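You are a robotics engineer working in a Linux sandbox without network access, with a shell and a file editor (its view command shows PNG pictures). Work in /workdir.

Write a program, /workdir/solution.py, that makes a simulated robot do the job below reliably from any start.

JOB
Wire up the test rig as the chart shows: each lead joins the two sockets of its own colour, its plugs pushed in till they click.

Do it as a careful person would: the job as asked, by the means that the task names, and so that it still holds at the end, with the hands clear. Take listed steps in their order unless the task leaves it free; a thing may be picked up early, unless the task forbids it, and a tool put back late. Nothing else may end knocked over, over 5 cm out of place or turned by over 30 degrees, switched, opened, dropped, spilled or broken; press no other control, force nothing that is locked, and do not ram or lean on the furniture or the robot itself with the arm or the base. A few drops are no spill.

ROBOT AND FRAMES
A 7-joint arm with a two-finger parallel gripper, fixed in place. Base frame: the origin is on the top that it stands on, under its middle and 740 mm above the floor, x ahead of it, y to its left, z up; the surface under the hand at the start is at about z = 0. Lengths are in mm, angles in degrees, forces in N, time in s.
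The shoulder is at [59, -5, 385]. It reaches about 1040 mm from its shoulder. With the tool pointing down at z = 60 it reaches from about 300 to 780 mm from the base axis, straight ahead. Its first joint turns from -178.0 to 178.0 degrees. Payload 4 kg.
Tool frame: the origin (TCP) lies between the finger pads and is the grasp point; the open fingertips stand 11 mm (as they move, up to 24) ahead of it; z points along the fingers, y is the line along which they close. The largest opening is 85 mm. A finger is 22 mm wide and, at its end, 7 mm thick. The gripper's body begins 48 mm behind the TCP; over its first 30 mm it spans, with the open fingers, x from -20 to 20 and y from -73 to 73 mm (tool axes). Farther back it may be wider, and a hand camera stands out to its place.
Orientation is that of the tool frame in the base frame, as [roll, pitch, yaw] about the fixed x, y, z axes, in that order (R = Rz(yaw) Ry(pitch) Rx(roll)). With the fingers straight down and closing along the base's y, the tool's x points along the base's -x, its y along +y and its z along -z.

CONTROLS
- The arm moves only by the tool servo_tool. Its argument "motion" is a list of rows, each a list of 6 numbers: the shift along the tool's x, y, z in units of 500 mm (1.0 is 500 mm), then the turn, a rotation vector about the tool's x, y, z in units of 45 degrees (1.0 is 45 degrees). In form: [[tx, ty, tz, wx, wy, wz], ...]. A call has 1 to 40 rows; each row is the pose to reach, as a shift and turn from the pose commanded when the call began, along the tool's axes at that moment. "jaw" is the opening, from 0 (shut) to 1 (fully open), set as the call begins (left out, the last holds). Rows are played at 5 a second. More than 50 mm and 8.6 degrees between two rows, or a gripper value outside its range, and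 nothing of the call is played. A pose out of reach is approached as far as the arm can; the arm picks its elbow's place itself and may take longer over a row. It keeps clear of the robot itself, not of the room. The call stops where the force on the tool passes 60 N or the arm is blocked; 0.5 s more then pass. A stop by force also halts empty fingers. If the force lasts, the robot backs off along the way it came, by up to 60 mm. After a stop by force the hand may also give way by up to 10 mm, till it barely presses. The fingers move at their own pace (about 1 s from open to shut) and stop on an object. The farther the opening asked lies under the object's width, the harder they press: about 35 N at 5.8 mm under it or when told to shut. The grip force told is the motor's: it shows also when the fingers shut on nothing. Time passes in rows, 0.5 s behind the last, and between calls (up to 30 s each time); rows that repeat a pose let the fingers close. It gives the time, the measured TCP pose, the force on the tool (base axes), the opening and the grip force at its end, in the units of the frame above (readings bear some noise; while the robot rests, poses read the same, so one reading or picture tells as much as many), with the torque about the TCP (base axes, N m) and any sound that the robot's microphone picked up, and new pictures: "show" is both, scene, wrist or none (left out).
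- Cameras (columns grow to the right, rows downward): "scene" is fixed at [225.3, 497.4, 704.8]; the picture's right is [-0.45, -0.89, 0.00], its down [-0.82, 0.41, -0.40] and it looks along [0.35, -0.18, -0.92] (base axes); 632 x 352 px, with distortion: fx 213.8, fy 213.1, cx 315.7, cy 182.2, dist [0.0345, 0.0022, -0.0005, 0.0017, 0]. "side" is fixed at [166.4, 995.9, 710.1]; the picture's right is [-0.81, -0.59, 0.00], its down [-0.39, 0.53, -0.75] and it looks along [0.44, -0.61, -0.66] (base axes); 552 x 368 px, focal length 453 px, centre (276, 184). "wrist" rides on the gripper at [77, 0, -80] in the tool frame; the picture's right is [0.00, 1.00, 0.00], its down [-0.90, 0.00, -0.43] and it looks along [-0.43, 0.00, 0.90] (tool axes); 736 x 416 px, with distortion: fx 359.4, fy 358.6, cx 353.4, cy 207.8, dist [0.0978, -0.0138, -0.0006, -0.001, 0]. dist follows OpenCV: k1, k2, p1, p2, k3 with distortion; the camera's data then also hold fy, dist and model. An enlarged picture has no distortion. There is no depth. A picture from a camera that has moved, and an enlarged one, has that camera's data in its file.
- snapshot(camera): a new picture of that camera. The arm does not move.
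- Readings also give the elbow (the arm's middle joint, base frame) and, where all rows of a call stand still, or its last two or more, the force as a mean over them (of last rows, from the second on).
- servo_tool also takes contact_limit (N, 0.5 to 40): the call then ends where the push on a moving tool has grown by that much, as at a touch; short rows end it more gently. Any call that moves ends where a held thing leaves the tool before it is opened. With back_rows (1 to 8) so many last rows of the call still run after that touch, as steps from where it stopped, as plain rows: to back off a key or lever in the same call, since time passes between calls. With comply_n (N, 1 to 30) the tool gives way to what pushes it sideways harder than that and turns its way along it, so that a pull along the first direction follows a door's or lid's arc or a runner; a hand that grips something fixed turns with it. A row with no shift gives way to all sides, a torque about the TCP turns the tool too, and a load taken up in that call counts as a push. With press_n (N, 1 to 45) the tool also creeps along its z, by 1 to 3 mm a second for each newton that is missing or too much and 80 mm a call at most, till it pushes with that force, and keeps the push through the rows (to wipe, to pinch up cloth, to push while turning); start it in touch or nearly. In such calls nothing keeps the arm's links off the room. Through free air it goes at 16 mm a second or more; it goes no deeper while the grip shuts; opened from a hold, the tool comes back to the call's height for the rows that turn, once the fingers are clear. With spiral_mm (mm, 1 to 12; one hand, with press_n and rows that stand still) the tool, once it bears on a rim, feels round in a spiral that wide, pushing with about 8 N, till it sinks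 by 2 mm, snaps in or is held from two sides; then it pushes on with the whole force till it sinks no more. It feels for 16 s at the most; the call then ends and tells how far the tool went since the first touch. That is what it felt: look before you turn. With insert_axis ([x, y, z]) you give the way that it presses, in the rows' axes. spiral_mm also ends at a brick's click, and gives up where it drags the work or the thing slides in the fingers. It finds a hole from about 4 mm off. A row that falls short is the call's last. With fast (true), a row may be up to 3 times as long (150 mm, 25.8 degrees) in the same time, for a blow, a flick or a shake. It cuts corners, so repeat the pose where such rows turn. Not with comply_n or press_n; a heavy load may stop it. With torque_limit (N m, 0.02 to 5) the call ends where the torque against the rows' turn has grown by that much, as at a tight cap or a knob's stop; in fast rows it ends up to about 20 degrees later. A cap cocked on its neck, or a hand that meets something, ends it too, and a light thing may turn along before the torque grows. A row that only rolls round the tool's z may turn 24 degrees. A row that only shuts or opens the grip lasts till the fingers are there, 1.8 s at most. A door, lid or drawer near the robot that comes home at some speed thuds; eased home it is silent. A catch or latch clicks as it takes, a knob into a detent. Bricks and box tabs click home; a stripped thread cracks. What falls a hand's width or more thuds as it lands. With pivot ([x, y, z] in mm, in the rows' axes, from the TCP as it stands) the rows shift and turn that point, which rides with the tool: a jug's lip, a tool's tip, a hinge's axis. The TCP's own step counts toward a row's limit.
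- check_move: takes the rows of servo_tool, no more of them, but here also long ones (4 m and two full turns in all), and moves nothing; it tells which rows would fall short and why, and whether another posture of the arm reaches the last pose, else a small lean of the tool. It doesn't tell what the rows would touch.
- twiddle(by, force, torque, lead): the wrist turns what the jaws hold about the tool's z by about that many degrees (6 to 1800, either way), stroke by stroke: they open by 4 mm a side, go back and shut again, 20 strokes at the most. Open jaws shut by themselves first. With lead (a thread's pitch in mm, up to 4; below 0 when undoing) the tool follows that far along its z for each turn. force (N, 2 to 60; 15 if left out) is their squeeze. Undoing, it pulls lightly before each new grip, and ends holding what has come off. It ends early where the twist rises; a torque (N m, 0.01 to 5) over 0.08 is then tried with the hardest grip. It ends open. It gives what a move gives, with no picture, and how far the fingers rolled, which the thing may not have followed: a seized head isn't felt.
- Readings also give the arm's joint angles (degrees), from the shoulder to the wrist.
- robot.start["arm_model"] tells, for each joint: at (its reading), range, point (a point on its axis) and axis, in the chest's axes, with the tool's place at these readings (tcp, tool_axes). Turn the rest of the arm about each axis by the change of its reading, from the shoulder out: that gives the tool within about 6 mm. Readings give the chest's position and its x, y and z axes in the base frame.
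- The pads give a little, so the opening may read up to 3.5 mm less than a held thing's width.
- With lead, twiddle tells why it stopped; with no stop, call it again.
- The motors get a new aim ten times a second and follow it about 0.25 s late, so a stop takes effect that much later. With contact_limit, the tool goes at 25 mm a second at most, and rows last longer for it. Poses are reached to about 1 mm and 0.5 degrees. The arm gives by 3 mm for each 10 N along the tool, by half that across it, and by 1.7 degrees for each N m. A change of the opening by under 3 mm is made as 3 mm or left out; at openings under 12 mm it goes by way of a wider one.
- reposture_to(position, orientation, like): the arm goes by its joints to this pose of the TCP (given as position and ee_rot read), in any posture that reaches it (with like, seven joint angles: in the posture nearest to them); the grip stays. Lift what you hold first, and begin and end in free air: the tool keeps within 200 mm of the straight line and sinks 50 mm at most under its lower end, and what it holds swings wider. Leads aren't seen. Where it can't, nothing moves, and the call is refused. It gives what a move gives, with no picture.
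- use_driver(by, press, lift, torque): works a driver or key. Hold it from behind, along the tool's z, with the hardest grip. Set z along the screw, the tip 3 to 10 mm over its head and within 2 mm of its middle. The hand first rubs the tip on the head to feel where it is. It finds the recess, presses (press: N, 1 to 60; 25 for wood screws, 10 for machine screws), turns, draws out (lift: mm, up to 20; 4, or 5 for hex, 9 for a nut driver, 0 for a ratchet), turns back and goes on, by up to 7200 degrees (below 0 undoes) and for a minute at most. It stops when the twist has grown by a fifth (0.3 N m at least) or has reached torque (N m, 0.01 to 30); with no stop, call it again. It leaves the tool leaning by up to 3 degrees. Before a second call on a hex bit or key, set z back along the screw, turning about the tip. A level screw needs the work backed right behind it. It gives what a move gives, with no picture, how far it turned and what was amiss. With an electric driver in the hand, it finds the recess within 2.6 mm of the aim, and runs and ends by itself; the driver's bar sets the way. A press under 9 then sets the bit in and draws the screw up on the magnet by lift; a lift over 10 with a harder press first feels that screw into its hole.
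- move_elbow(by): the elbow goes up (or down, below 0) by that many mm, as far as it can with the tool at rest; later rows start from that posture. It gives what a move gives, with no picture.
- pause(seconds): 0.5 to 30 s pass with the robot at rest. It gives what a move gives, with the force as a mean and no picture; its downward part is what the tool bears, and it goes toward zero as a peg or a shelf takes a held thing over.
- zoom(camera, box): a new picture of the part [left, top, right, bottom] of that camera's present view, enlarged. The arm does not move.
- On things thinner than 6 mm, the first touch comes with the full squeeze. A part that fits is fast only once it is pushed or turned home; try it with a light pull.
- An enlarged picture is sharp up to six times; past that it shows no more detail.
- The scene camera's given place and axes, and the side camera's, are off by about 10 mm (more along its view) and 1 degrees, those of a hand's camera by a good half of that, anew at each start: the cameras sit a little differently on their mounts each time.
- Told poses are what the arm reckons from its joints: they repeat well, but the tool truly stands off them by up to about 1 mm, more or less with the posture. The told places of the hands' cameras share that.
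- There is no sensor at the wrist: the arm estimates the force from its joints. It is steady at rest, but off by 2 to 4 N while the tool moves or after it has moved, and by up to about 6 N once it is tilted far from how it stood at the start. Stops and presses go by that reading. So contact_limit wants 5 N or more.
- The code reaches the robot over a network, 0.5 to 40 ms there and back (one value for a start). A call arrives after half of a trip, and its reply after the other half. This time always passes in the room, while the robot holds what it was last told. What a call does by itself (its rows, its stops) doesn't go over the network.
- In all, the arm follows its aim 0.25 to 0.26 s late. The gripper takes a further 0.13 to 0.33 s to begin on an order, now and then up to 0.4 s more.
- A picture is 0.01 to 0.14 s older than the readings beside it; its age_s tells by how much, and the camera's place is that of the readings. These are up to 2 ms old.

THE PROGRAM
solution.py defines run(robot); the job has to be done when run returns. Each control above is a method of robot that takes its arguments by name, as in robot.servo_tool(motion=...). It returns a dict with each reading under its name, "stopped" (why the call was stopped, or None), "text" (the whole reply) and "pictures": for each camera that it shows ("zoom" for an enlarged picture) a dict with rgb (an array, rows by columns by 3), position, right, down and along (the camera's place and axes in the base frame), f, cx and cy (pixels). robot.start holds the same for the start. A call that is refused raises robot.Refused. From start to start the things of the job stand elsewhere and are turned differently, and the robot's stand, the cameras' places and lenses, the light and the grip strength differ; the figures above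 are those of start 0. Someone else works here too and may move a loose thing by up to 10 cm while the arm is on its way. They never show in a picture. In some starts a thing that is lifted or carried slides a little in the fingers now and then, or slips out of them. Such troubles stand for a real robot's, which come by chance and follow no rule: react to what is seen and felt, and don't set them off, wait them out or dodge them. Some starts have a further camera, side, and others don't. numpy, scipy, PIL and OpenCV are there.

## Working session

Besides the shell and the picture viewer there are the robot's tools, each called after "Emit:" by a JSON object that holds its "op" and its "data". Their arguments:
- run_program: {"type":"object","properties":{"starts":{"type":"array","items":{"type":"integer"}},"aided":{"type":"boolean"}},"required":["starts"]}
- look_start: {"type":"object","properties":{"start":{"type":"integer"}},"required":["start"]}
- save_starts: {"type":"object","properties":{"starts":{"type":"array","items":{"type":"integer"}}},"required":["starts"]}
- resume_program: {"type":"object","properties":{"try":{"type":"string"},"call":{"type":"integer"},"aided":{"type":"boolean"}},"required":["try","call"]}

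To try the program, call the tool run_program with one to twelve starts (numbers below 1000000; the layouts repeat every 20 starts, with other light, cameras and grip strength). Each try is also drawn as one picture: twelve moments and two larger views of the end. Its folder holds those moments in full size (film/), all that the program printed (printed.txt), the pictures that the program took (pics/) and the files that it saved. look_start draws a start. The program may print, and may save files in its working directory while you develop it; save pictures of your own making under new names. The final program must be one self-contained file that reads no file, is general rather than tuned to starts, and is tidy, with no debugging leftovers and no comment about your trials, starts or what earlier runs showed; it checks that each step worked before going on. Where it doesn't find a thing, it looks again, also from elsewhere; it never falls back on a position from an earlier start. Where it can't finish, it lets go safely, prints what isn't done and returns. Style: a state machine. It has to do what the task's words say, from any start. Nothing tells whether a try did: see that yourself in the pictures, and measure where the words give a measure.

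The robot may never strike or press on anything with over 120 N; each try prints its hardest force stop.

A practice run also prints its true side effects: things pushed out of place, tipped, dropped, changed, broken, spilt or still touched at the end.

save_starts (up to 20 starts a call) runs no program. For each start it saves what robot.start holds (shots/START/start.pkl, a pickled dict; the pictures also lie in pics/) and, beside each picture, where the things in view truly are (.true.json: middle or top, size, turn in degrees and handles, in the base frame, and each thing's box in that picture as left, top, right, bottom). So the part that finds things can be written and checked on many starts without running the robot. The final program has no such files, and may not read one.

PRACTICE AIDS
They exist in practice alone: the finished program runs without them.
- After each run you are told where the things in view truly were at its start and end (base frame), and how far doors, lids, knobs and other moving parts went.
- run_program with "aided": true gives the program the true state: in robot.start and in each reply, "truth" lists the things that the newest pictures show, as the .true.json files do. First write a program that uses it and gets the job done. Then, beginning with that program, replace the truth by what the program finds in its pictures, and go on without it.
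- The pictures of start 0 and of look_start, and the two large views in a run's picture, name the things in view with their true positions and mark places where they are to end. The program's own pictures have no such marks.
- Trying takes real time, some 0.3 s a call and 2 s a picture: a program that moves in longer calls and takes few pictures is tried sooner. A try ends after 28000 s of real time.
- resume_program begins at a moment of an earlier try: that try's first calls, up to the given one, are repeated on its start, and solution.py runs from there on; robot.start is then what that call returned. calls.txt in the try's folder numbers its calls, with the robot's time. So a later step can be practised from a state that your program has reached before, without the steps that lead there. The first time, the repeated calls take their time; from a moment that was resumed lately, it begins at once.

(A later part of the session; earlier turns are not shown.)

View /workdir/runs/026_start3202/film.png

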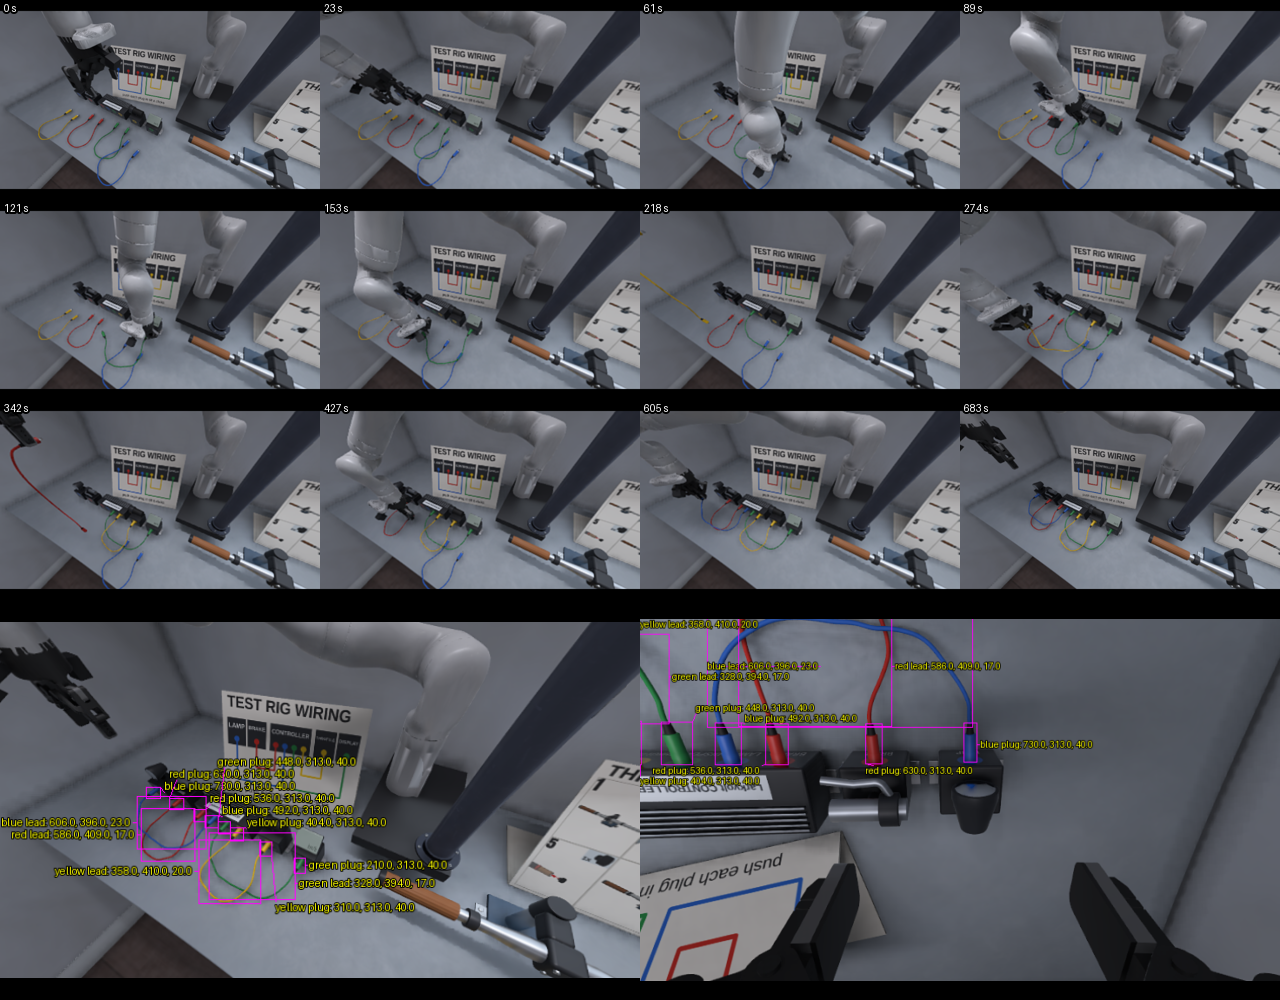

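```bash
cd /workdir; cat src/z_debug.py; cat dev/build.sh; awk '{printf "%s:%s:%s ", $1,$2,substr($4,1,2)}' runs/026_start3202/calls.txt | fold -w 200; ls runs/026_start3202/pics | wc -l; ls runs/026_start3202/film
```

```text
import pickle, time, functools
np.set_printoptions(precision=1,suppress=True,linewidth=200)
_log=open('log.txt','w')
def LOG(*a): print(*a,file=_log,flush=True)
_n=[0]; _calls=[0]; _J=[None]
_vinit=View.__init__
def _init(self,picture,mount=np.zeros(6),hand=None):
    _vinit(self,picture,mount,hand)
    _n[0]+=1; self.n=_n[0]
    pic=dict(picture); pic['rgb']=cv2.imencode('.png',np.asarray(picture['rgb']),[cv2.IMWRITE_PNG_COMPRESSION,1])[1]
    pickle.dump((pic,mount,None if hand is None else (hand[0].position,hand[0].axes,hand[1])),open(f'v{_n[0]:03d}.pkl','wb'))
View.__init__=_init
def _sd(p):
    j=_J[0]
    return j.rig.frame.to_local(p) if j.rig is not None else p
def _pl(p):
    j=_J[0]
    return f'{p.colour}{_sd(p.centre)} h{wrap(bearing(-p.axis)-(j.rig.heading if j.rig else 0)):.0f} p{p.pitch:.0f} sc{p.score:.2f}'
def _wrap(name,show):
    f=globals()[name]
    def g(*a,**k):
        r=f(*a,**k); t=show(r,*a,**k)
        if t: LOG('    ',name,t)
        return r
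    globals()[name]=g
def _tk(t):
    j=_J[0]
    return _pl(t.plug)+' '+t.kind+(f' spot {t.spot}' if t.spot is not None else '')+(f' -> {j.rig.along(t.socket):.0f}' if t.socket else '')
_quiet=[False]
def _gr(r,arm,rig,bench,task):
    if _quiet[0]: return None
    if r is None: return _tk(task)+' None'
    h=task.plug.in_frame(r.pose)
    return f'{_tk(task)} cost {r.cost:.2f} held {h.centre} lean {h.pitch:.0f} roll {np.degrees(np.arcsin(r.pose.axes[2,1])):.0f}'+_true(task.plug)
_wrap('plan_grip',_gr)
_T=[None]
def _true(p,hand=None):
    if not _T[0]: return ''
    T=_T[0]['things'] if isinstance(_T[0],dict) else _T[0]
    T=[t for t in T if t['name']==p.colour+' plug']
    if not T: return ''
    t=min(T,key=lambda t:np.linalg.norm(np.array(t['centre'])-p.centre))
    q=Plug(p.colour,np.array(t['centre']),direction(t['yaw']+90,t['tilt']-90))
    if hand is not None:
        q=q.in_frame(hand); return f' TRUE {q.centre} p{q.pitch:.0f}'
    return f' ERR {(p.centre-q.centre)@_J[0].rig.frame.axes} h{wrap(bearing(p.axis)-bearing(q.axis)):.0f} p{p.pitch-q.pitch:.0f}'
_wrap('fit_held_plug',lambda h,v,hand,b:f'v{v.n} {b.centre} p{b.pitch:.1f} -> {h.centre} p{h.pitch:.1f} sc{h.score:.2f}'+_true(h.in_base(hand),hand))
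_nt=next_tasks
def next_tasks(*a):
    r=list(_nt(*a)); LOG('     options',' | '.join(f'{c:.1f} {t.plug.colour[0]}{_J[0].rig.along(t.plug):.0f}'+(f'P{t.spot}' if t.spot is not None else '') for c,t in sorted(r,key=lambda x:x[0])[:5])); return r
_bt=Job.best_task
def _best(self):
    _quiet[0]=True; t=_bt(self); _quiet[0]=False; LOG('     TASK',t and _tk(t)); return t
Job.best_task=_best
_wrap('hole_offset',lambda r,v,*a:f'v{v.n} {r if r is None else round(r,2)}')
_wrap('calibrate',lambda r,*a:r[0] and f'mount {r[1]} at {r[0].frame.position} {r[0].heading:.2f} '+' '.join(f'{s.colour[0]}{r[0].frame.to_local(s.centre)}' for s in r[0].sockets))
_seat=[]
_wrap('plug_at_socket',lambda r,v,rig,s:r and _seat.append(f'{s.colour[0]}{rig.along(s):.0f}:{r.score:.2f}/{s.gap(r):.1f}'))
_wrap('measure_seating',lambda r,v,rig:f'{[x.n for x in v]} '+' '.join(f'{s.colour[0]}{rig.along(s):.0f}:{s.gap(p):.1f}/{p.pitch:.0f}' for s,p in r.items()))
_rb=Job.read_bench
def _read(self,views,*a,**k):
    b=_rb(self,views,*a,**k)
    if _seat: LOG('     seats',' '.join(_seat)); _seat.clear()
    LOG('     bench',[v.n for v in views],'; '.join(_pl(p) for p in b.plugs))
    pickle.dump(dict(frame=(self.rig.frame.position,self.rig.frame.axes),sockets=[(s.colour,s.centre,s.filled) for s in self.rig.sockets],
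        plugs=[(p.colour,p.centre,p.axis,p.score) for p in b.plugs],cords={c:v.astype(np.float32) for c,v in b.cords.items()},views=[v.n for v in views]),open(f'b{views[0].n:03d}.pkl','wb'))
    return b
Job.read_bench=_read
class _Robot:
    def __init__(s,r): s._r=r
    def __getattr__(s,n):
        f=getattr(s._r,n)
        if not callable(f) or n=='Refused': return f
        def g(**k):
            _calls[0]+=1; r=f(**k)
            if r.get('pictures') and 'truth' in r: _T[0]=r['truth']
            if n=='servo_tool' and (r['stopped'] or r.get('heard') or 'press_n' in k):
                LOG(f"     call {_calls[0]} stop: {str(r['stopped']).replace('the force on the tool changed by as much as was asked','LIMIT').split('; the commanded')[0]} | heard {r.get('heard')} F{r['contact_force']} w{r['grip_width']} at {_sd(np.array(r['position']))}")
            return r
        return g
def run(robot):
    import traceback
    j=_J[0]=Job(_Robot(robot)); state=j.locate; trace=[]
    while state:
        name=state.__name__; c=_calls[0]
        if name in('look_over','lay_down','back_off','finish','survey','verify'): LOG(f'[{name}] call {c} t={j.arm.reading["time"]} v{_n[0]} cpu {time.process_time():.0f}')
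        try: state=state()
        except Exception:
            LOG(traceback.format_exc()); trace.append('FAULT'); state=None if state==j.finish else j.again(j.recover)
        trace.append({'look_over':'ov','locate':'lo','lay_out':'out'}.get(name,name[:2]))
        if name=='probe' and _calls[0]-c>2: trace[-1]+=str((_calls[0]-c+1)//3)
        if state==j.approach: trace.append('\n'+j.task.plug.colour[0].upper()+{HAUL:'c',PARK:'p',PRESS_HOME:'h',PLUG_IN:'2',LAY_IN:'u' if j.task.seated else '1'}[j.task.kind])
        if _seat: LOG('     seats',' '.join(_seat)); _seat.clear()
        if name in('probe','push') and j.task.socket: LOG(f'     after {name}: tip-socket {(j.arm.pose.to_base(j.held.tip)-j.task.socket.centre)@j.rig.frame.axes} rot {j.arm.reading["ee_rot"]}')
    t=' '.join(trace).replace(' ap gr li ho out ca',' H').replace(' ap gr un li ho out ca',' H').replace(' ap gr li ca',' L').replace(' H in al pr pu re','+').replace(' L in al pr pu re','+').replace('p L la re','p').replace(' ov ch \n',' \n').replace(' \n',', ')
    print(t); LOG('TRACE',t); j.report()
#!/bin/bash
cd /workdir
if [ "$1" = final ]; then cat src/[a-y]_*.py > solution.py; else cat src/[a-z]_*.py > solution.py; fi
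python3 -c "import ast;ast.parse(open('solution.py').read())"
1:1.2:se 2:1.2:sn 3:5.1:se 4:6.5:se 5:6.5:sn 6:8.2:se 7:8.2:sn 8:10.5:se 9:10.5:sn 10:12.4:se 11:12.5:sn 12:14.6:se 13:14.7:sn 14:16.4:se 15:16.4:sn 16:18.0:se 17:18.0:sn 18:20.4:se 19:20.4:sn 20:22.8
:se 21:22.8:sn 22:24.6:se 23:24.6:sn 24:27.6:se 25:27.6:sn 26:29.8:se 27:29.8:sn 28:31.5:se 29:32.8:se 30:32.8:sn 31:34.3:se 32:34.3:sn 33:36.0:se 34:36.1:sn 35:37.6:se 36:37.6:sn 37:41.4:se 38:41.4:s
n 39:42.8:se 40:42.8:sn 41:44.0:se 42:44.0:sn 43:46.2:se 44:46.2:sn 45:47.0:se 46:49.7:se 47:51.0:se 48:55.4:se 49:57.9:se 50:60.8:se 51:61.9:se 52:62.8:se 53:63.7:se 54:65.1:se 55:65.1:sn 56:66.6:se 
57:66.7:sn 58:68.4:se 59:68.4:sn 60:70.1:se 61:70.1:sn 62:75.3:se 63:75.4:sn 64:76.7:se 65:76.8:sn 66:77.9:se 67:77.9:sn 68:79.8:se 69:79.8:sn 70:80.6:se 71:83.2:se 72:84.5:se 73:88.9:se 74:102.2:se 7
5:107.8:se 76:109.0:se 77:111.9:se 78:114.2:se 79:116.4:se 80:116.4:zo 81:119.4:se 82:121.1:se 83:121.1:zo 84:122.4:se 85:124.8:se 86:129.8:se 87:131.0:se 88:131.9:se 89:132.8:se 90:134.3:se 91:134.3:
sn 92:136.1:se 93:136.1:sn 94:137.7:se 95:137.7:sn 96:139.2:se 97:139.2:sn 98:144.0:se 99:144.0:sn 100:145.3:se 101:145.4:sn 102:146.7:se 103:146.7:sn 104:149.9:se 105:149.9:sn 106:150.8:se 107:153.3:
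se 108:154.6:se 109:159.0:se 110:161.8:se 111:161.8:zo 112:164.8:se 113:166.5:se 114:166.5:zo 115:167.7:se 116:170.3:se 117:175.6:se 118:176.7:se 119:177.6:se 120:178.5:se 121:180.6:se 122:180.6:sn 12
3:182.2:se 124:182.2:sn 125:183.8:se 126:183.8:sn 127:185.3:se 128:185.3:sn 129:189.8:se 130:189.8:sn 131:191.4:se 132:191.4:sn 133:192.9:se 134:192.9:sn 135:194.8:se 136:194.9:sn 137:195.7:se 138:198
.2:se 139:199.9:se 140:204.3:se 141:217.6:se 142:220.8:se 143:222.0:se 144:224.7:se 145:227.0:se 146:229.2:se 147:229.2:zo 148:232.1:se 149:233.8:se 150:233.8:zo 151:235.1:se 152:238.1:se 153:243.0:se
 154:244.1:se 155:245.1:se 156:246.0:se 157:247.6:se 158:247.6:sn 159:249.3:se 160:249.3:sn 161:251.1:se 162:251.1:sn 163:252.7:se 164:252.8:sn 165:257.3:se 166:257.3:sn 167:258.7:se 168:258.7:sn 169:
260.7:se 170:260.7:sn 171:265.0:se 172:265.0:sn 173:265.8:se 174:268.3:se 175:269.6:se 176:274.1:se 177:282.3:se 178:282.3:zo 179:286.0:se 180:287.7:se 181:287.7:zo 182:288.9:se 183:291.5:se 184:296.4
:se 185:297.6:se 186:298.5:se 187:299.4:se 188:301.1:se 189:301.1:sn 190:302.7:se 191:302.7:sn 192:304.4:se 193:304.4:sn 194:306.1:se 195:306.1:sn 196:310.2:se 197:310.2:sn 198:311.6:se 199:311.6:sn 2
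00:312.9:se 201:312.9:sn 202:314.9:se 203:314.9:sn 204:315.9:se 205:318.4:se 206:319.7:se 207:324.1:se 208:337.4:se 209:341.6:se 210:342.7:se 211:345.4:se 212:347.4:se 213:349.5:se 214:349.5:zo 215:35
2.6:se 216:354.3:se 217:354.3:zo 218:355.5:se 219:358.7:se 220:363.1:se 221:364.2:se 222:365.1:se 223:366.0:se 224:367.5:se 225:367.5:sn 226:369.2:se 227:369.2:sn 228:370.8:se 229:370.8:sn 230:372.3:s
e 231:372.4:sn 232:376.5:se 233:376.5:sn 234:377.9:se 235:377.9:sn 236:379.8:se 237:379.8:sn 238:383.6:se 239:383.6:sn 240:384.8:se 241:387.4:se 242:388.7:se 243:393.2:se 244:399.1:se 245:399.1:zo 246
:400.4:se 247:403.3:se 248:404.4:se 249:406.1:se 250:407.0:se 251:409.2:se 252:409.3:sn 253:410.9:se 254:410.9:sn 255:412.7:se 256:412.7:sn 257:414.2:se 258:414.3:sn 259:418.4:se 260:418.4:sn 261:419.
8:se 262:419.8:sn 263:421.1:se 264:421.1:sn 265:423.7:se 266:423.7:sn 267:424.6:se 268:427.1:se 269:428.5:se 270:432.9:se 271:435.1:se 272:435.1:zo 273:438.1:se 274:439.8:se 275:439.9:zo 276:441.1:se 
277:443.8:se 278:444.6:se 279:445.7:se 280:448.7:se 281:453.8:se 282:454.9:se 283:455.8:se 284:456.7:se 285:458.5:se 286:458.5:sn 287:460.2:se 288:460.2:sn 289:461.9:se 290:462.0:sn 291:463.5:se 292:4
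63.5:sn 293:467.0:se 294:467.0:sn 295:468.4:se 296:468.4:sn 297:469.8:se 298:469.8:sn 299:471.9:se 300:471.9:sn 301:472.7:se 302:475.2:se 303:476.5:se 304:480.9:se 305:494.4:se 306:514.7:se 307:516.0:
se 308:518.8:se 309:521.3:se 310:523.4:se 311:523.5:zo 312:526.4:se 313:528.1:se 314:528.1:zo 315:529.4:se 316:532.5:se 317:537.2:se 318:538.3:se 319:539.2:se 320:540.1:se 321:542.1:se 322:542.1:sn 32
3:543.6:se 324:543.7:sn 325:545.2:se 326:545.2:sn 327:546.8:se 328:546.9:sn 329:551.7:se 330:551.7:sn 331:553.0:se 332:553.0:sn 333:554.4:se 334:554.4:sn 335:557.8:se 336:557.8:sn 337:558.7:se 338:561
.2:se 339:562.5:se 340:567.0:se 341:569.5:se 342:569.5:zo 343:571.3:se 344:574.2:se 345:575.5:se 346:576.4:se 347:577.3:se 348:578.8:se 349:578.8:sn 350:580.3:se 351:580.3:sn 352:582.6:se 353:582.6:sn
 354:584.2:se 355:584.2:sn 356:589.7:se 357:589.7:sn 358:591.2:se 359:591.3:sn 360:592.6:se 361:592.6:sn 362:595.6:se 363:595.6:sn 364:596.4:se 365:598.9:se 366:600.2:se 367:604.8:se 368:607.0:se 369:
607.0:zo 370:610.0:se 371:611.7:se 372:611.7:zo 373:612.9:se 374:616.1:se 375:621.8:se 376:622.5:se 377:623.8:se 378:625.0:se 379:625.9:se 380:627.4:se 381:627.4:sn 382:629.1:se 383:629.1:sn 384:630.9
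:se 385:630.9:sn 386:632.4:se 387:633.4:se 388:633.4:sn 389:636.9:se 390:636.9:sn 391:638.3:se 392:638.3:sn 393:639.7:se 394:639.7:sn 395:641.1:se 396:641.1:sn 397:642.7:se 398:642.7:sn 399:644.5:se 4
00:644.5:sn 401:645.7:se 402:645.7:sn 403:647.0:se 404:647.1:sn 405:649.3:se 406:650.0:se 407:652.5:se 408:653.8:se 409:654.8:se 410:659.5:se 411:660.6:se 412:661.5:se 413:662.5:se 414:664.8:se 415:66
4.8:sn 416:666.3:se 417:666.4:sn 418:667.9:se 419:667.9:sn 420:669.5:se 421:669.5:sn 422:673.1:se 423:673.1:sn 424:675.2:se 425:675.2:sn 426:676.6:se 427:676.6:sn 428:678.0:se 429:678.0:sn 430:679.6:s
e 431:679.6:sn 432:682.5:se 433:683.4:se 286
00_0s.png
01_23s.png
02_61s.png
03_89s.png
04_121s.png
05_153s.png
06_218s.png
07_274s.png
08_342s.png
09_427s.png
10_605s.png
11_683s.png
```

```bash
cd /workdir; cp solution.py dev/final_026.py; dev/build.sh; md5sum solution.py
```

```text
4d7f7603997087e6b2534872c3eb9815  solution.py
```

Emit:
{"op": "run_program", "data": {"starts": [3202], "aided": true}}

```text
start 3202: the program ran to its end; ended at 564 s after 342 calls; force stops 0; side effects: none; picture: runs/027_start3202/film.png
truly, at the start (base frame, mm): blue lead middle [281.0, 507.0, 4.0]; blue plug middle [292.0, 402.0, 7.0], turned 167.0 degrees; blue plug middle [223.0, 419.0, 6.0], turned 165.0 degrees; red lead middle [520.0, 471.0, 3.0]; red plug middle [560.0, 374.0, 6.0], turned -177.0 degrees; red plug middle [491.0, 370.0, 6.0], turned -177.0 degrees; yellow lead middle [685.0, 510.0, 3.0]; yellow plug middle [705.0, 407.0, 6.0], turned 171.0 degrees; yellow plug middle [636.0, 417.0, 6.0], turned 172.0 degrees; green lead middle [362.0, 449.0, 3.0]; green plug middle [399.0, 350.0, 6.0], turned -179.0 degrees; green plug middle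 [329.0, 348.0, 6.0], turned -179.0 degrees; wiring chart middle [386.0, 54.0, 133.0], turned -167.0 degrees
truly, at the end (base frame, mm): blue lead middle [607.0, 396.0, 23.0]; blue plug middle [730.0, 313.0, 40.0], turned -179.0 degrees; blue plug middle [492.0, 313.0, 40.0], turned 180.0 degrees; red lead middle [585.0, 409.0, 17.0]; red plug middle [630.0, 313.0, 40.0], turned -180.0 degrees; red plug middle [536.0, 313.0, 40.0], turned -180.0 degrees; yellow lead middle [356.0, 410.0, 19.0]; yellow plug middle [404.0, 313.0, 40.0], turned -180.0 degrees; yellow plug middle [310.0, 313.0, 40.0], turned 180.0 degrees; green lead middle [329.0, 394.0, 16.0]; green plug middle [448.0, 313.0, 40.0], turned -180.0 degrees; green plug middle [210.0, 313.0, 40.0], turned 180.0 degrees
lo su, Bp, G1+, G2+, Y1+, Y2+, R1+, R2+, B1+, B2+ ov ve fi
```

```bash
cd /workdir; ls runs/026_start3202/pics | tail -50 | tr '\n' ' '; echo; grep -E "call|after" runs/027_start3202/log.txt | grep -v look_over | tail -40 | cut -c1-200; grep -h -E "call [0-9]+ stop" runs/0{18,19,20,21,22,23,24,25}_*/log.txt | sed -E 's/.*heard (.*) F\[.*/\1/' | sort | uniq -c
```

```text
406_wrist.json 406_wrist.png 408_wrist.json 408_wrist.png 415_zoom.json 415_zoom.png 418_zoom.json 418_zoom.png 427_wrist.json 427_wrist.png 429_wrist.json 429_wrist.png 431_wrist.json 431_wrist.png 434_wrist.json 434_wrist.png 437_wrist.json 437_wrist.png 439_wrist.json 439_wrist.png 441_wrist.json 441_wrist.png 443_wrist.json 443_wrist.png 445_wrist.json 445_wrist.png 447_wrist.json 447_wrist.png 449_wrist.json 449_wrist.png 451_wrist.json 451_wrist.png 462_wrist.json 462_wrist.png 464_wrist.json 464_wrist.png 466_wrist.json 466_wrist.png 468_wrist.json 468_wrist.png 471_wrist.json 471_wrist.png 473_wrist.json 473_wrist.png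 475_wrist.json 475_wrist.png 477_wrist.json 477_wrist.png 479_wrist.json 479_wrist.png 
[survey] call 5 t=6.5 v3 cpu 2
[lay_down] call 49 t=57.6 v22 cpu 7
     call 85 stop: stopped in row 10: LIMIT | heard None F[-0.1, 1.6, 0.0] w12.3 at [-259.6   26.1   59.3]
     after probe: tip-socket [-0.2 -3.1  0.1] rot [179.8, -0.8, 89.9]
     call 86 stop: stopped in row 22: LIMIT | heard snap F[1.5, 1.0, -1.8] w12.7 at [-259.6   12.    59.4]
     after push: tip-socket [  0.1 -17.3   0.3] rot [179.9, -0.6, 90.6]
     call 116 stop: stopped in row 13: LIMIT | heard None F[-0.2, 1.1, -2.2] w12.3 at [-21.5  23.7  59.6]
     after probe: tip-socket [-0.1 -5.1  0.3] rot [-179.9, -0.6, 90.1]
     call 117 stop: stopped in row 23: LIMIT | heard snap F[0.1, 1.4, -1.6] w12.7 at [-21.6  10.7  59.9]
     after push: tip-socket [  0.1 -18.2   0.9] rot [179.7, -0.1, 90.5]
     call 152 stop: stopped in row 9: LIMIT | heard None F[0.0, 1.7, -2.3] w12.3 at [-159.5   26.4   59.5]
     after probe: tip-socket [ 0.1 -3.1  0.3] rot [-179.9, -0.9, 90.1]
     call 153 stop: stopped in row 24: LIMIT | heard snap F[1.0, 1.3, -0.5] w12.7 at [-159.7   10.5   59.5]
     after push: tip-socket [  0.1 -19.3   0.7] rot [179.7, 0.0, 90.3]
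     call 183 stop: stopped in row 12: LIMIT | heard None F[-1.2, 0.3, -0.3] w12.3 at [-65.5  24.   59.4]
     after probe: tip-socket [ 0.  -4.9  0.5] rot [-179.9, -0.4, 90.2]
     call 184 stop: stopped in row 23: LIMIT | heard snap F[-0.8, 0.5, -1.7] w12.7 at [-65.7  10.7  59.3]
     after push: tip-socket [ -0.  -18.4   0.7] rot [179.9, 0.2, 90.4]
     call 219 stop: stopped in row 14: LIMIT | heard None F[1.7, -0.2, -1.3] w12.3 at [160.4  24.3  59.3]
     after probe: tip-socket [ 0.3 -4.9  0.5] rot [179.9, -0.5, 90.3]
     call 220 stop: stopped in row 18: LIMIT | heard snap F[0.1, 2.1, -1.0] w12.3 at [160.2  18.8  59.5]
     after push: tip-socket [  0.5 -10.4   0.7] rot [179.4, -0.4, 90.8]
     call 250 stop: stopped in row 10: LIMIT | heard None F[0.8, 1.1, -2.1] w12.3 at [66.6 25.2 59.5]
     after probe: tip-socket [ 0.6 -3.   0.2] rot [179.7, -0.9, 90.1]
     call 251 stop: stopped in row 26: LIMIT | heard snap F[0.7, -1.3, -1.0] w12.7 at [66.2 10.6 59.9]
     after push: tip-socket [  0.6 -18.    1.1] rot [179.3, 0.1, 90.6]
     call 286 stop: stopped in row 11: LIMIT | heard None F[0.9, -0.7, -1.4] w12.3 at [22.7 24.7 58.8]
     after probe: tip-socket [ 0.2 -4.5  0.1] rot [179.9, -0.3, 90.0]
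     call 287 stop: stopped in row 18: LIMIT | heard snap F[0.5, 2.0, -2.4] w12.3 at [22.2 18.9 59.2]
     after push: tip-socket [  0.  -10.2   0.3] rot [179.6, -0.7, 90.4]
     call 317 stop: stopped in row 12: LIMIT | heard None F[1.9, 2.0, -1.3] w12.3 at [258.3  25.8  60.8]
     after probe: tip-socket [ 0.2 -4.   0.1] rot [174.1, -0.4, 90.1]
     call 318 stop: None | heard snap F[6.2, 22.8, -3.0] w12.0 at [257.4  10.7  64.4]
     after push: tip-socket [ -0.1 -19.1   3.9] rot [173.3, -0.1, 90.6]
[verify] call 330 t=550.8 v106 cpu 40
[finish] call 340 t=560.5 v111 cpu 41
    325 None
     14 pop
    286 snap
     13 thud
      1 thud, thud
```

```bash
cd /workdir; cat > solution.py <<'E'
def run(robot):
    print(robot.start["text"])
E
```

```text
(no output)
```

Emit:
{"op": "resume_program", "data": {"try": "026_start3202", "call": 376}}

```text
start 3202: the program ran to its end; ended at 623 s after 0 calls; force stops 1, the hardest at 60 N; side effects: rig blue lead a is still touched; picture: runs/028_start3202/film.png
truly, at the start (base frame, mm): blue lead middle [281.0, 507.0, 4.0]; blue plug middle [292.0, 402.0, 7.0], turned 167.0 degrees; blue plug middle [223.0, 419.0, 6.0], turned 165.0 degrees; red lead middle [520.0, 471.0, 3.0]; red plug middle [560.0, 374.0, 6.0], turned -177.0 degrees; red plug middle [491.0, 370.0, 6.0], turned -177.0 degrees; yellow lead middle [685.0, 510.0, 3.0]; yellow plug middle [705.0, 407.0, 6.0], turned 171.0 degrees; yellow plug middle [636.0, 417.0, 6.0], turned 172.0 degrees; green lead middle [362.0, 449.0, 3.0]; green plug middle [399.0, 350.0, 6.0], turned -179.0 degrees; green plug middle [329.0, 348.0, 6.0], turned -179.0 degrees; wiring chart middle [386.0, 54.0, 133.0], turned -167.0 degrees
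truly, at the end (base frame, mm): blue lead middle [606.0, 399.0, 21.0]; blue plug middle [729.0, 318.0, 39.0], turned -179.0 degrees; blue plug middle [492.0, 313.0, 40.0], turned 180.0 degrees; red lead middle [586.0, 409.0, 17.0]; red plug middle [630.0, 313.0, 40.0], turned -180.0 degrees; red plug middle [536.0, 313.0, 40.0], turned 180.0 degrees; yellow lead middle [358.0, 410.0, 20.0]; yellow plug middle [404.0, 313.0, 40.0], turned -180.0 degrees; yellow plug middle [310.0, 313.0, 40.0], turned 180.0 degrees; green lead middle [328.0, 394.0, 17.0]; green plug middle [448.0, 313.0, 40.0], turned -180.0 degrees; green plug middle [210.0, 313.0, 40.0], turned 180.0 degrees; wiring chart middle [386.0, 54.0, 133.0], turned -167.0 degrees
time: 622.5
position: [725.5, 313.1, 70.0]
ee_rot: [170.8, 4.4, 89.2]
contact_force: [-0.4, 0.3, 1.4]
moment: [-0.06, 0.01, -0.08]
grip_width: 0.0
gripper_force: 23.2
joint angles: [32.8, 76.3, 16.4, 35.0, -8.5, 63.7, 63.4]
elbow: [406.9, 217.0, 483.0]
joints allow a turn about the tool's z of: [250.0, -120.0]
chest position: [0.0, 0.0, 384.7]
chest axes: [[1.0, -0.0001, 0.0001], [0.0001, 1.0, 0.0], [-0.0001, 0.0, 1.0]]
stops so far: 1, the hardest at 60 N
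```

Emit:
{"op": "resume_program", "data": {"try": "026_start3202", "call": 375}}

```text
start 3202: the program ran to its end; ended at 622 s after 0 calls; force stops 1, the hardest at 60 N; side effects: rig blue lead a is still touched; picture: runs/029_start3202/film.png
truly, at the start (base frame, mm): blue lead middle [281.0, 507.0, 4.0]; blue plug middle [292.0, 402.0, 7.0], turned 167.0 degrees; blue plug middle [223.0, 419.0, 6.0], turned 165.0 degrees; red lead middle [520.0, 471.0, 3.0]; red plug middle [560.0, 374.0, 6.0], turned -177.0 degrees; red plug middle [491.0, 370.0, 6.0], turned -177.0 degrees; yellow lead middle [685.0, 510.0, 3.0]; yellow plug middle [705.0, 407.0, 6.0], turned 171.0 degrees; yellow plug middle [636.0, 417.0, 6.0], turned 172.0 degrees; green lead middle [362.0, 449.0, 3.0]; green plug middle [399.0, 350.0, 6.0], turned -179.0 degrees; green plug middle [329.0, 348.0, 6.0], turned -179.0 degrees; wiring chart middle [386.0, 54.0, 133.0], turned -167.0 degrees
truly, at the end (base frame, mm): blue lead middle [606.0, 398.0, 24.0]; blue plug middle [729.0, 317.0, 42.0], turned -178.0 degrees; blue plug middle [492.0, 313.0, 40.0], turned 180.0 degrees; red lead middle [586.0, 409.0, 17.0]; red plug middle [630.0, 313.0, 40.0], turned -180.0 degrees; red plug middle [536.0, 313.0, 40.0], turned 180.0 degrees; yellow lead middle [358.0, 410.0, 20.0]; yellow plug middle [404.0, 313.0, 40.0], turned -180.0 degrees; yellow plug middle [310.0, 313.0, 40.0], turned 180.0 degrees; green lead middle [328.0, 394.0, 17.0]; green plug middle [448.0, 313.0, 40.0], turned -180.0 degrees; green plug middle [210.0, 313.0, 40.0], turned 180.0 degrees; wiring chart middle [386.0, 54.0, 133.0], turned -167.0 degrees
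time: 621.8
position: [725.4, 311.9, 66.4]
ee_rot: [171.3, 4.0, 89.7]
contact_force: [3.7, 23.7, -0.9]
moment: [0.71, 0.07, 0.16]
grip_width: 11.6
gripper_force: 29.0
joint angles: [32.4, 76.6, 16.3, 34.8, -9.0, 63.7, 64.3]
elbow: [408.9, 215.0, 481.0]
joints allow a turn about the tool's z of: [250.0, -120.0]
chest position: [0.1, 0.0, 384.7]
chest axes: [[1.0, 0.0, 0.0], [0.0, 1.0, 0.0], [0.0, 0.0, 1.0]]
stops so far: 1, the hardest at 60 N
```

Emit:
{"op": "resume_program", "data": {"try": "026_start3202", "call": 374}}

```text
start 3202: the program ran to its end; ended at 616 s after 0 calls; force stops 1, the hardest at 60 N; side effects: rig blue lead a is still touched; picture: runs/030_start3202/film.png
truly, at the start (base frame, mm): blue lead middle [281.0, 507.0, 4.0]; blue plug middle [292.0, 402.0, 7.0], turned 167.0 degrees; blue plug middle [223.0, 419.0, 6.0], turned 165.0 degrees; red lead middle [520.0, 471.0, 3.0]; red plug middle [560.0, 374.0, 6.0], turned -177.0 degrees; red plug middle [491.0, 370.0, 6.0], turned -177.0 degrees; yellow lead middle [685.0, 510.0, 3.0]; yellow plug middle [705.0, 407.0, 6.0], turned 171.0 degrees; yellow plug middle [636.0, 417.0, 6.0], turned 172.0 degrees; green lead middle [362.0, 449.0, 3.0]; green plug middle [399.0, 350.0, 6.0], turned -179.0 degrees; green plug middle [329.0, 348.0, 6.0], turned -179.0 degrees; wiring chart middle [386.0, 54.0, 133.0], turned -167.0 degrees
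truly, at the end (base frame, mm): blue lead middle [606.0, 398.0, 23.0]; blue plug middle [730.0, 319.0, 40.0], turned -180.0 degrees; blue plug middle [492.0, 313.0, 40.0], turned 180.0 degrees; red lead middle [586.0, 409.0, 17.0]; red plug middle [630.0, 313.0, 40.0], turned -180.0 degrees; red plug middle [536.0, 313.0, 40.0], turned 180.0 degrees; yellow lead middle [358.0, 410.0, 20.0]; yellow plug middle [404.0, 313.0, 40.0], turned -180.0 degrees; yellow plug middle [310.0, 313.0, 40.0], turned 180.0 degrees; green lead middle [328.0, 394.0, 17.0]; green plug middle [448.0, 313.0, 40.0], turned -180.0 degrees; green plug middle [210.0, 313.0, 40.0], turned 180.0 degrees; wiring chart middle [386.0, 54.0, 133.0], turned -167.0 degrees
time: 616.1
position: [726.9, 325.4, 61.1]
ee_rot: [172.1, 3.6, 89.7]
contact_force: [0.1, 1.5, -1.5]
moment: [-0.14, 0.21, 0.21]
grip_width: 12.3
gripper_force: 29.0
joint angles: [32.2, 79.4, 16.3, 28.6, -9.7, 67.5, 63.4]
elbow: [412.9, 216.0, 460.0]
joints allow a turn about the tool's z of: [250.0, -120.0]
chest position: [0.1, 0.0, 384.7]
chest axes: [[1.0, 0.0001, 0.0], [-0.0001, 1.0, 0.0], [0.0, 0.0, 1.0]]
stops so far: 1, the hardest at 60 N
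stopped in row 13: the force on the tool changed by as much as was asked; the commanded pose now lies on the row's line, as far along as the tool got
```

Emit:
{"op": "resume_program", "data": {"try": "026_start3202", "call": 249}}

```text
start 3202: the program ran to its end; ended at 406 s after 0 calls; force stops 1, the hardest at 60 N; side effects: none; picture: runs/031_start3202/film.png
truly, at the start (base frame, mm): blue lead middle [281.0, 507.0, 4.0]; blue plug middle [292.0, 402.0, 7.0], turned 167.0 degrees; blue plug middle [223.0, 419.0, 6.0], turned 165.0 degrees; red lead middle [520.0, 471.0, 3.0]; red plug middle [560.0, 374.0, 6.0], turned -177.0 degrees; red plug middle [491.0, 370.0, 6.0], turned -177.0 degrees; yellow lead middle [685.0, 510.0, 3.0]; yellow plug middle [705.0, 407.0, 6.0], turned 171.0 degrees; yellow plug middle [636.0, 417.0, 6.0], turned 172.0 degrees; green lead middle [362.0, 449.0, 3.0]; green plug middle [399.0, 350.0, 6.0], turned -179.0 degrees; green plug middle [329.0, 348.0, 6.0], turned -179.0 degrees; wiring chart middle [386.0, 54.0, 133.0], turned -167.0 degrees
truly, at the end (base frame, mm): blue lead middle [253.0, 510.0, 3.0]; blue plug middle [289.0, 402.0, 6.0], turned -179.0 degrees; blue plug middle [200.0, 419.0, 6.0], turned 174.0 degrees; red lead middle [609.0, 438.0, 10.0]; red plug middle [630.0, 313.0, 40.0], turned -180.0 degrees; red plug middle [560.0, 372.0, 6.0], turned 177.0 degrees; yellow lead middle [356.0, 410.0, 21.0]; yellow plug middle [404.0, 313.0, 40.0], turned -180.0 degrees; yellow plug middle [310.0, 313.0, 40.0], turned 180.0 degrees; green lead middle [328.0, 396.0, 22.0]; green plug middle [448.0, 313.0, 40.0], turned -180.0 degrees; green plug middle [210.0, 313.0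, 40.0], turned 180.0 degrees; wiring chart middle [386.0, 54.0, 133.0], turned -167.0 degrees
time: 406.1
position: [559.7, 388.3, 68.0]
ee_rot: [-179.9, 6.6, 90.0]
contact_force: [0.6, -0.7, 0.3]
moment: [-0.01, 0.02, 0.05]
grip_width: 22.0
gripper_force: 0.1
joint angles: [46.0, 68.1, 14.9, 54.8, -9.9, 62.4, 55.2]
elbow: [335.9, 277.0, 540.0]
joints allow a turn about the tool's z of: [250.0, -140.0]
chest position: [0.1, 0.0, 384.7]
chest axes: [[1.0, 0.0, 0.0], [0.0, 1.0, 0.0], [0.0, 0.0, 1.0]]
stops so far: 1, the hardest at 60 N
```

Emit:
{"op": "resume_program", "data": {"try": "026_start3202", "call": 247}}

```text
start 3202: the program ran to its end; ended at 403 s after 0 calls; force stops 1, the hardest at 60 N; side effects: rig red lead b is still touched; picture: runs/032_start3202/film.png
truly, at the start (base frame, mm): blue lead middle [281.0, 507.0, 4.0]; blue plug middle [292.0, 402.0, 7.0], turned 167.0 degrees; blue plug middle [223.0, 419.0, 6.0], turned 165.0 degrees; red lead middle [520.0, 471.0, 3.0]; red plug middle [560.0, 374.0, 6.0], turned -177.0 degrees; red plug middle [491.0, 370.0, 6.0], turned -177.0 degrees; yellow lead middle [685.0, 510.0, 3.0]; yellow plug middle [705.0, 407.0, 6.0], turned 171.0 degrees; yellow plug middle [636.0, 417.0, 6.0], turned 172.0 degrees; green lead middle [362.0, 449.0, 3.0]; green plug middle [399.0, 350.0, 6.0], turned -179.0 degrees; green plug middle [329.0, 348.0, 6.0], turned -179.0 degrees; wiring chart middle [386.0, 54.0, 133.0], turned -167.0 degrees
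truly, at the end (base frame, mm): blue lead middle [253.0, 510.0, 3.0]; blue plug middle [289.0, 402.0, 6.0], turned -179.0 degrees; blue plug middle [200.0, 419.0, 6.0], turned 174.0 degrees; red lead middle [608.0, 438.0, 11.0]; red plug middle [630.0, 313.0, 40.0], turned -180.0 degrees; red plug middle [560.0, 373.0, 7.0], turned 180.0 degrees; yellow lead middle [356.0, 410.0, 21.0]; yellow plug middle [404.0, 313.0, 40.0], turned -180.0 degrees; yellow plug middle [310.0, 313.0, 40.0], turned 180.0 degrees; green lead middle [328.0, 396.0, 22.0]; green plug middle [448.0, 313.0, 40.0], turned -180.0 degrees; green plug middle [210.0, 313.0, 40.0], turned 180.0 degrees; wiring chart middle [386.0, 54.0, 133.0], turned -167.0 degrees
time: 403.3
position: [560.0, 383.0, 28.7]
ee_rot: [-179.9, 6.6, 90.0]
contact_force: [0.2, -0.4, -0.9]
moment: [0.13, 0.04, 0.16]
grip_width: 12.0
gripper_force: 29.0
joint angles: [45.7, 71.4, 14.9, 55.4, -10.7, 58.7, 55.7]
elbow: [342.9, 282.0, 518.0]
joints allow a turn about the tool's z of: [250.0, -140.0]
chest position: [0.1, 0.0, 384.7]
chest axes: [[1.0, 0.0, 0.0], [0.0, 1.0, 0.0], [0.0, 0.0, 1.0]]
stops so far: 1, the hardest at 60 N
```

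Emit:
{"op": "resume_program", "data": {"try": "026_start3202", "call": 139}}

```text
start 3202: the program ran to its end; ended at 200 s after 0 calls; force stops 0; side effects: rig yellow lead b is still touched; picture: runs/033_start3202/film.png
truly, at the start (base frame, mm): blue lead middle [281.0, 507.0, 4.0]; blue plug middle [292.0, 402.0, 7.0], turned 167.0 degrees; blue plug middle [223.0, 419.0, 6.0], turned 165.0 degrees; red lead middle [520.0, 471.0, 3.0]; red plug middle [560.0, 374.0, 6.0], turned -177.0 degrees; red plug middle [491.0, 370.0, 6.0], turned -177.0 degrees; yellow lead middle [685.0, 510.0, 3.0]; yellow plug middle [705.0, 407.0, 6.0], turned 171.0 degrees; yellow plug middle [636.0, 417.0, 6.0], turned 172.0 degrees; green lead middle [362.0, 449.0, 3.0]; green plug middle [399.0, 350.0, 6.0], turned -179.0 degrees; green plug middle [329.0, 348.0, 6.0], turned -179.0 degrees; wiring chart middle [386.0, 54.0, 133.0], turned -167.0 degrees
truly, at the end (base frame, mm): blue lead middle [253.0, 510.0, 3.0]; blue plug middle [289.0, 402.0, 6.0], turned -179.0 degrees; blue plug middle [200.0, 419.0, 6.0], turned 174.0 degrees; red lead middle [520.0, 471.0, 3.0]; red plug middle [560.0, 374.0, 6.0], turned -177.0 degrees; red plug middle [491.0, 370.0, 6.0], turned -177.0 degrees; yellow lead middle [685.0, 510.0, 3.0]; yellow plug middle [705.0, 407.0, 6.0], turned 171.0 degrees; yellow plug middle [635.0, 417.0, 6.0], turned 171.0 degrees; green lead middle [327.0, 396.0, 21.0]; green plug middle [448.0, 313.0, 40.0], turned -180.0 degrees; green plug middle [210.0, 313.0, 40.0], turned 180.0 degrees; wiring chart middle [386.0, 54.0, 133.0], turned -167.0 degrees
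time: 199.9
position: [635.9, 422.3, 25.3]
ee_rot: [-179.9, -0.1, 81.1]
contact_force: [0.3, 0.9, -0.3]
mean force: [0.33, 0.93, -0.33]
moment: [-0.23, 0.11, 0.21]
grip_width: 12.3
gripper_force: 28.7
joint angles: [38.5, 82.6, 12.0, 27.0, -12.7, 71.1, 48.4]
elbow: [390.0, 256.0, 438.0]
joints allow a turn about the tool's z of: [230.0, -130.0]
chest position: [0.1, 0.0, 384.7]
chest axes: [[1.0, 0.0, 0.0], [0.0, 1.0, 0.0], [0.0, 0.0, 1.0]]
```

Emit:
{"op": "resume_program", "data": {"try": "026_start3202", "call": 205}}

```text
start 3202: the program ran to its end; ended at 318 s after 0 calls; force stops 1, the hardest at 60 N; side effects: none; picture: runs/034_start3202/film.png
truly, at the start (base frame, mm): blue lead middle [281.0, 507.0, 4.0]; blue plug middle [292.0, 402.0, 7.0], turned 167.0 degrees; blue plug middle [223.0, 419.0, 6.0], turned 165.0 degrees; red lead middle [520.0, 471.0, 3.0]; red plug middle [560.0, 374.0, 6.0], turned -177.0 degrees; red plug middle [491.0, 370.0, 6.0], turned -177.0 degrees; yellow lead middle [685.0, 510.0, 3.0]; yellow plug middle [705.0, 407.0, 6.0], turned 171.0 degrees; yellow plug middle [636.0, 417.0, 6.0], turned 172.0 degrees; green lead middle [362.0, 449.0, 3.0]; green plug middle [399.0, 350.0, 6.0], turned -179.0 degrees; green plug middle [329.0, 348.0, 6.0], turned -179.0 degrees; wiring chart middle [386.0, 54.0, 133.0], turned -167.0 degrees
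truly, at the end (base frame, mm): blue lead middle [253.0, 510.0, 3.0]; blue plug middle [289.0, 402.0, 6.0], turned -179.0 degrees; blue plug middle [200.0, 419.0, 6.0], turned 174.0 degrees; red lead middle [520.0, 471.0, 3.0]; red plug middle [560.0, 374.0, 6.0], turned -177.0 degrees; red plug middle [491.0, 370.0, 6.0], turned -177.0 degrees; yellow lead middle [353.0, 410.0, 19.0]; yellow plug middle [404.0, 313.0, 40.0], turned -180.0 degrees; yellow plug middle [310.0, 313.0, 40.0], turned 180.0 degrees; green lead middle [328.0, 396.0, 20.0]; green plug middle [448.0, 313.0, 40.0], turned -180.0 degrees; green plug middle [210.0, 313.0, 40.0], turned 180.0 degrees; wiring chart middle [386.0, 54.0, 133.0], turned -167.0 degrees
time: 318.4
position: [558.9, 379.6, 26.8]
ee_rot: [180.0, -0.1, 92.9]
contact_force: [1.2, -0.9, -0.5]
moment: [0.21, 0.32, 0.2]
grip_width: 22.0
gripper_force: 0.1
joint angles: [41.8, 68.0, 10.5, 63.6, -13.0, 49.4, 63.6]
elbow: [354.9, 256.0, 542.0]
joints allow a turn about the tool's z of: [260.0, -150.0]
chest position: [0.1, 0.0, 384.7]
chest axes: [[1.0, 0.0, 0.0], [0.0, 1.0, 0.0], [0.0, 0.0, 1.0]]
stops so far: 1, the hardest at 60 N
```

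Emit:
{"op": "resume_program", "data": {"try": "026_start3202", "call": 156}}

```text
start 3202: the program ran to its end; ended at 246 s after 0 calls; force stops 1, the hardest at 60 N; side effects: none; picture: runs/035_start3202/film.png
truly, at the start (base frame, mm): blue lead middle [281.0, 507.0, 4.0]; blue plug middle [292.0, 402.0, 7.0], turned 167.0 degrees; blue plug middle [223.0, 419.0, 6.0], turned 165.0 degrees; red lead middle [520.0, 471.0, 3.0]; red plug middle [560.0, 374.0, 6.0], turned -177.0 degrees; red plug middle [491.0, 370.0, 6.0], turned -177.0 degrees; yellow lead middle [685.0, 510.0, 3.0]; yellow plug middle [705.0, 407.0, 6.0], turned 171.0 degrees; yellow plug middle [636.0, 417.0, 6.0], turned 172.0 degrees; green lead middle [362.0, 449.0, 3.0]; green plug middle [399.0, 350.0, 6.0], turned -179.0 degrees; green plug middle [329.0, 348.0, 6.0], turned -179.0 degrees; wiring chart middle [386.0, 54.0, 133.0], turned -167.0 degrees
truly, at the end (base frame, mm): blue lead middle [253.0, 510.0, 3.0]; blue plug middle [289.0, 402.0, 6.0], turned -180.0 degrees; blue plug middle [200.0, 419.0, 6.0], turned 174.0 degrees; red lead middle [520.0, 471.0, 3.0]; red plug middle [560.0, 374.0, 6.0], turned -177.0 degrees; red plug middle [491.0, 370.0, 6.0], turned -177.0 degrees; yellow lead middle [363.0, 456.0, 11.0]; yellow plug middle [520.0, 472.0, 7.0], turned -99.0 degrees; yellow plug middle [310.0, 313.0, 40.0], turned 180.0 degrees; green lead middle [327.0, 395.0, 21.0]; green plug middle [448.0, 313.0, 40.0], turned -180.0 degrees; green plug middle [210.0, 313.0, 40.0], turned 180.0 degrees; wiring chart middle [386.0, 54.0, 133.0], turned -167.0 degrees
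time: 246.0
position: [309.8, 310.4, 149.7]
ee_rot: [179.4, -0.6, 90.0]
contact_force: [0.6, 0.2, -0.7]
moment: [-0.02, 0.3, -0.02]
grip_width: 22.0
gripper_force: 0.1
joint angles: [56.0, 34.4, 6.9, 116.0, -7.9, 29.2, 46.6]
elbow: [197.9, 194.0, 732.0]
joints allow a turn about the tool's z of: [280.0, -200.0]
chest position: [0.1, 0.0, 384.7]
chest axes: [[1.0, 0.0, 0.0], [0.0, 1.0, 0.0], [0.0, 0.0, 1.0]]
stops so far: 1, the hardest at 60 N
```

Emit:
{"op": "resume_program", "data": {"try": "026_start3202", "call": 142}}

```text
start 3202: the program ran to its end; ended at 221 s after 0 calls; force stops 0; side effects: rig yellow lead b is still touched; picture: runs/036_start3202/film.png
truly, at the start (base frame, mm): blue lead middle [281.0, 507.0, 4.0]; blue plug middle [292.0, 402.0, 7.0], turned 167.0 degrees; blue plug middle [223.0, 419.0, 6.0], turned 165.0 degrees; red lead middle [520.0, 471.0, 3.0]; red plug middle [560.0, 374.0, 6.0], turned -177.0 degrees; red plug middle [491.0, 370.0, 6.0], turned -177.0 degrees; yellow lead middle [685.0, 510.0, 3.0]; yellow plug middle [705.0, 407.0, 6.0], turned 171.0 degrees; yellow plug middle [636.0, 417.0, 6.0], turned 172.0 degrees; green lead middle [362.0, 449.0, 3.0]; green plug middle [399.0, 350.0, 6.0], turned -179.0 degrees; green plug middle [329.0, 348.0, 6.0], turned -179.0 degrees; wiring chart middle [386.0, 54.0, 133.0], turned -167.0 degrees
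truly, at the end (base frame, mm): blue lead middle [253.0, 510.0, 3.0]; blue plug middle [289.0, 402.0, 6.0], turned -179.0 degrees; blue plug middle [200.0, 419.0, 6.0], turned 174.0 degrees; red lead middle [520.0, 471.0, 3.0]; red plug middle [560.0, 374.0, 6.0], turned -177.0 degrees; red plug middle [491.0, 370.0, 6.0], turned -177.0 degrees; yellow lead middle [531.0, 469.0, 269.0]; yellow plug middle [544.0, 473.0, 76.0], turned 8.0 degrees; yellow plug middle [549.0, 412.0, 421.0], turned 180.0 degrees; green lead middle [327.0, 396.0, 21.0]; green plug middle [448.0, 313.0, 40.0], turned -180.0 degrees; green plug middle [210.0, 313.0, 40.0], turned 180.0 degrees
time: 220.8
position: [547.5, 416.1, 439.7]
ee_rot: [176.0, -2.9, 90.1]
contact_force: [0.4, -1.0, -1.1]
mean force: [0.53, -0.58, -1.18]
moment: [0.12, 0.05, 0.23]
grip_width: 12.3
gripper_force: 28.7
joint angles: [43.1, 47.3, 10.5, 28.3, -7.7, 99.7, 52.0]
elbow: [290.0, 208.0, 669.0]
joints allow a turn about the tool's z of: [230.0, -130.0]
chest position: [0.1, 0.0, 384.7]
chest axes: [[1.0, 0.0, 0.0], [0.0, 1.0, 0.0], [0.0, 0.0, 1.0]]
```

Emit:
{"op": "resume_program", "data": {"try": "026_start3202", "call": 146}}

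```text
start 3202: the program ran to its end; ended at 229 s after 0 calls; force stops 0; side effects: rig yellow lead b is still touched; picture: runs/037_start3202/film.png
truly, at the start (base frame, mm): blue lead middle [281.0, 507.0, 4.0]; blue plug middle [292.0, 402.0, 7.0], turned 167.0 degrees; blue plug middle [223.0, 419.0, 6.0], turned 165.0 degrees; red lead middle [520.0, 471.0, 3.0]; red plug middle [560.0, 374.0, 6.0], turned -177.0 degrees; red plug middle [491.0, 370.0, 6.0], turned -177.0 degrees; yellow lead middle [685.0, 510.0, 3.0]; yellow plug middle [705.0, 407.0, 6.0], turned 171.0 degrees; yellow plug middle [636.0, 417.0, 6.0], turned 172.0 degrees; green lead middle [362.0, 449.0, 3.0]; green plug middle [399.0, 350.0, 6.0], turned -179.0 degrees; green plug middle [329.0, 348.0, 6.0], turned -179.0 degrees; wiring chart middle [386.0, 54.0, 133.0], turned -167.0 degrees
truly, at the end (base frame, mm): blue lead middle [253.0, 510.0, 3.0]; blue plug middle [289.0, 402.0, 6.0], turned -179.0 degrees; blue plug middle [200.0, 419.0, 6.0], turned 174.0 degrees; red lead middle [520.0, 471.0, 3.0]; red plug middle [560.0, 374.0, 6.0], turned -177.0 degrees; red plug middle [491.0, 370.0, 6.0], turned -177.0 degrees; yellow lead middle [375.0, 493.0, 17.0]; yellow plug middle [520.0, 472.0, 7.0], turned -98.0 degrees; yellow plug middle [339.0, 379.0, 62.0], turned 180.0 degrees; green lead middle [327.0, 396.0, 21.0]; green plug middle [448.0, 313.0, 40.0], turned -180.0 degrees; green plug middle [210.0, 313.0, 40.0], turned 180.0 degrees; wiring chart middle [386.0, 54.0, 133.0], turned -167.0 degrees
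time: 229.2
position: [339.3, 383.9, 81.2]
ee_rot: [180.0, -1.6, 89.9]
contact_force: [0.9, -2.0, -1.1]
moment: [0.3, 0.17, 0.07]
grip_width: 12.3
gripper_force: 29.0
joint angles: [57.5, 48.3, 6.5, 102.7, -12.2, 28.5, 47.4]
elbow: [233.9, 262.0, 664.0]
joints allow a turn about the tool's z of: [270.0, -190.0]
chest position: [0.1, 0.0, 384.7]
chest axes: [[1.0, 0.0, 0.0], [0.0, 1.0, 0.0], [0.0, 0.0, 1.0]]
```

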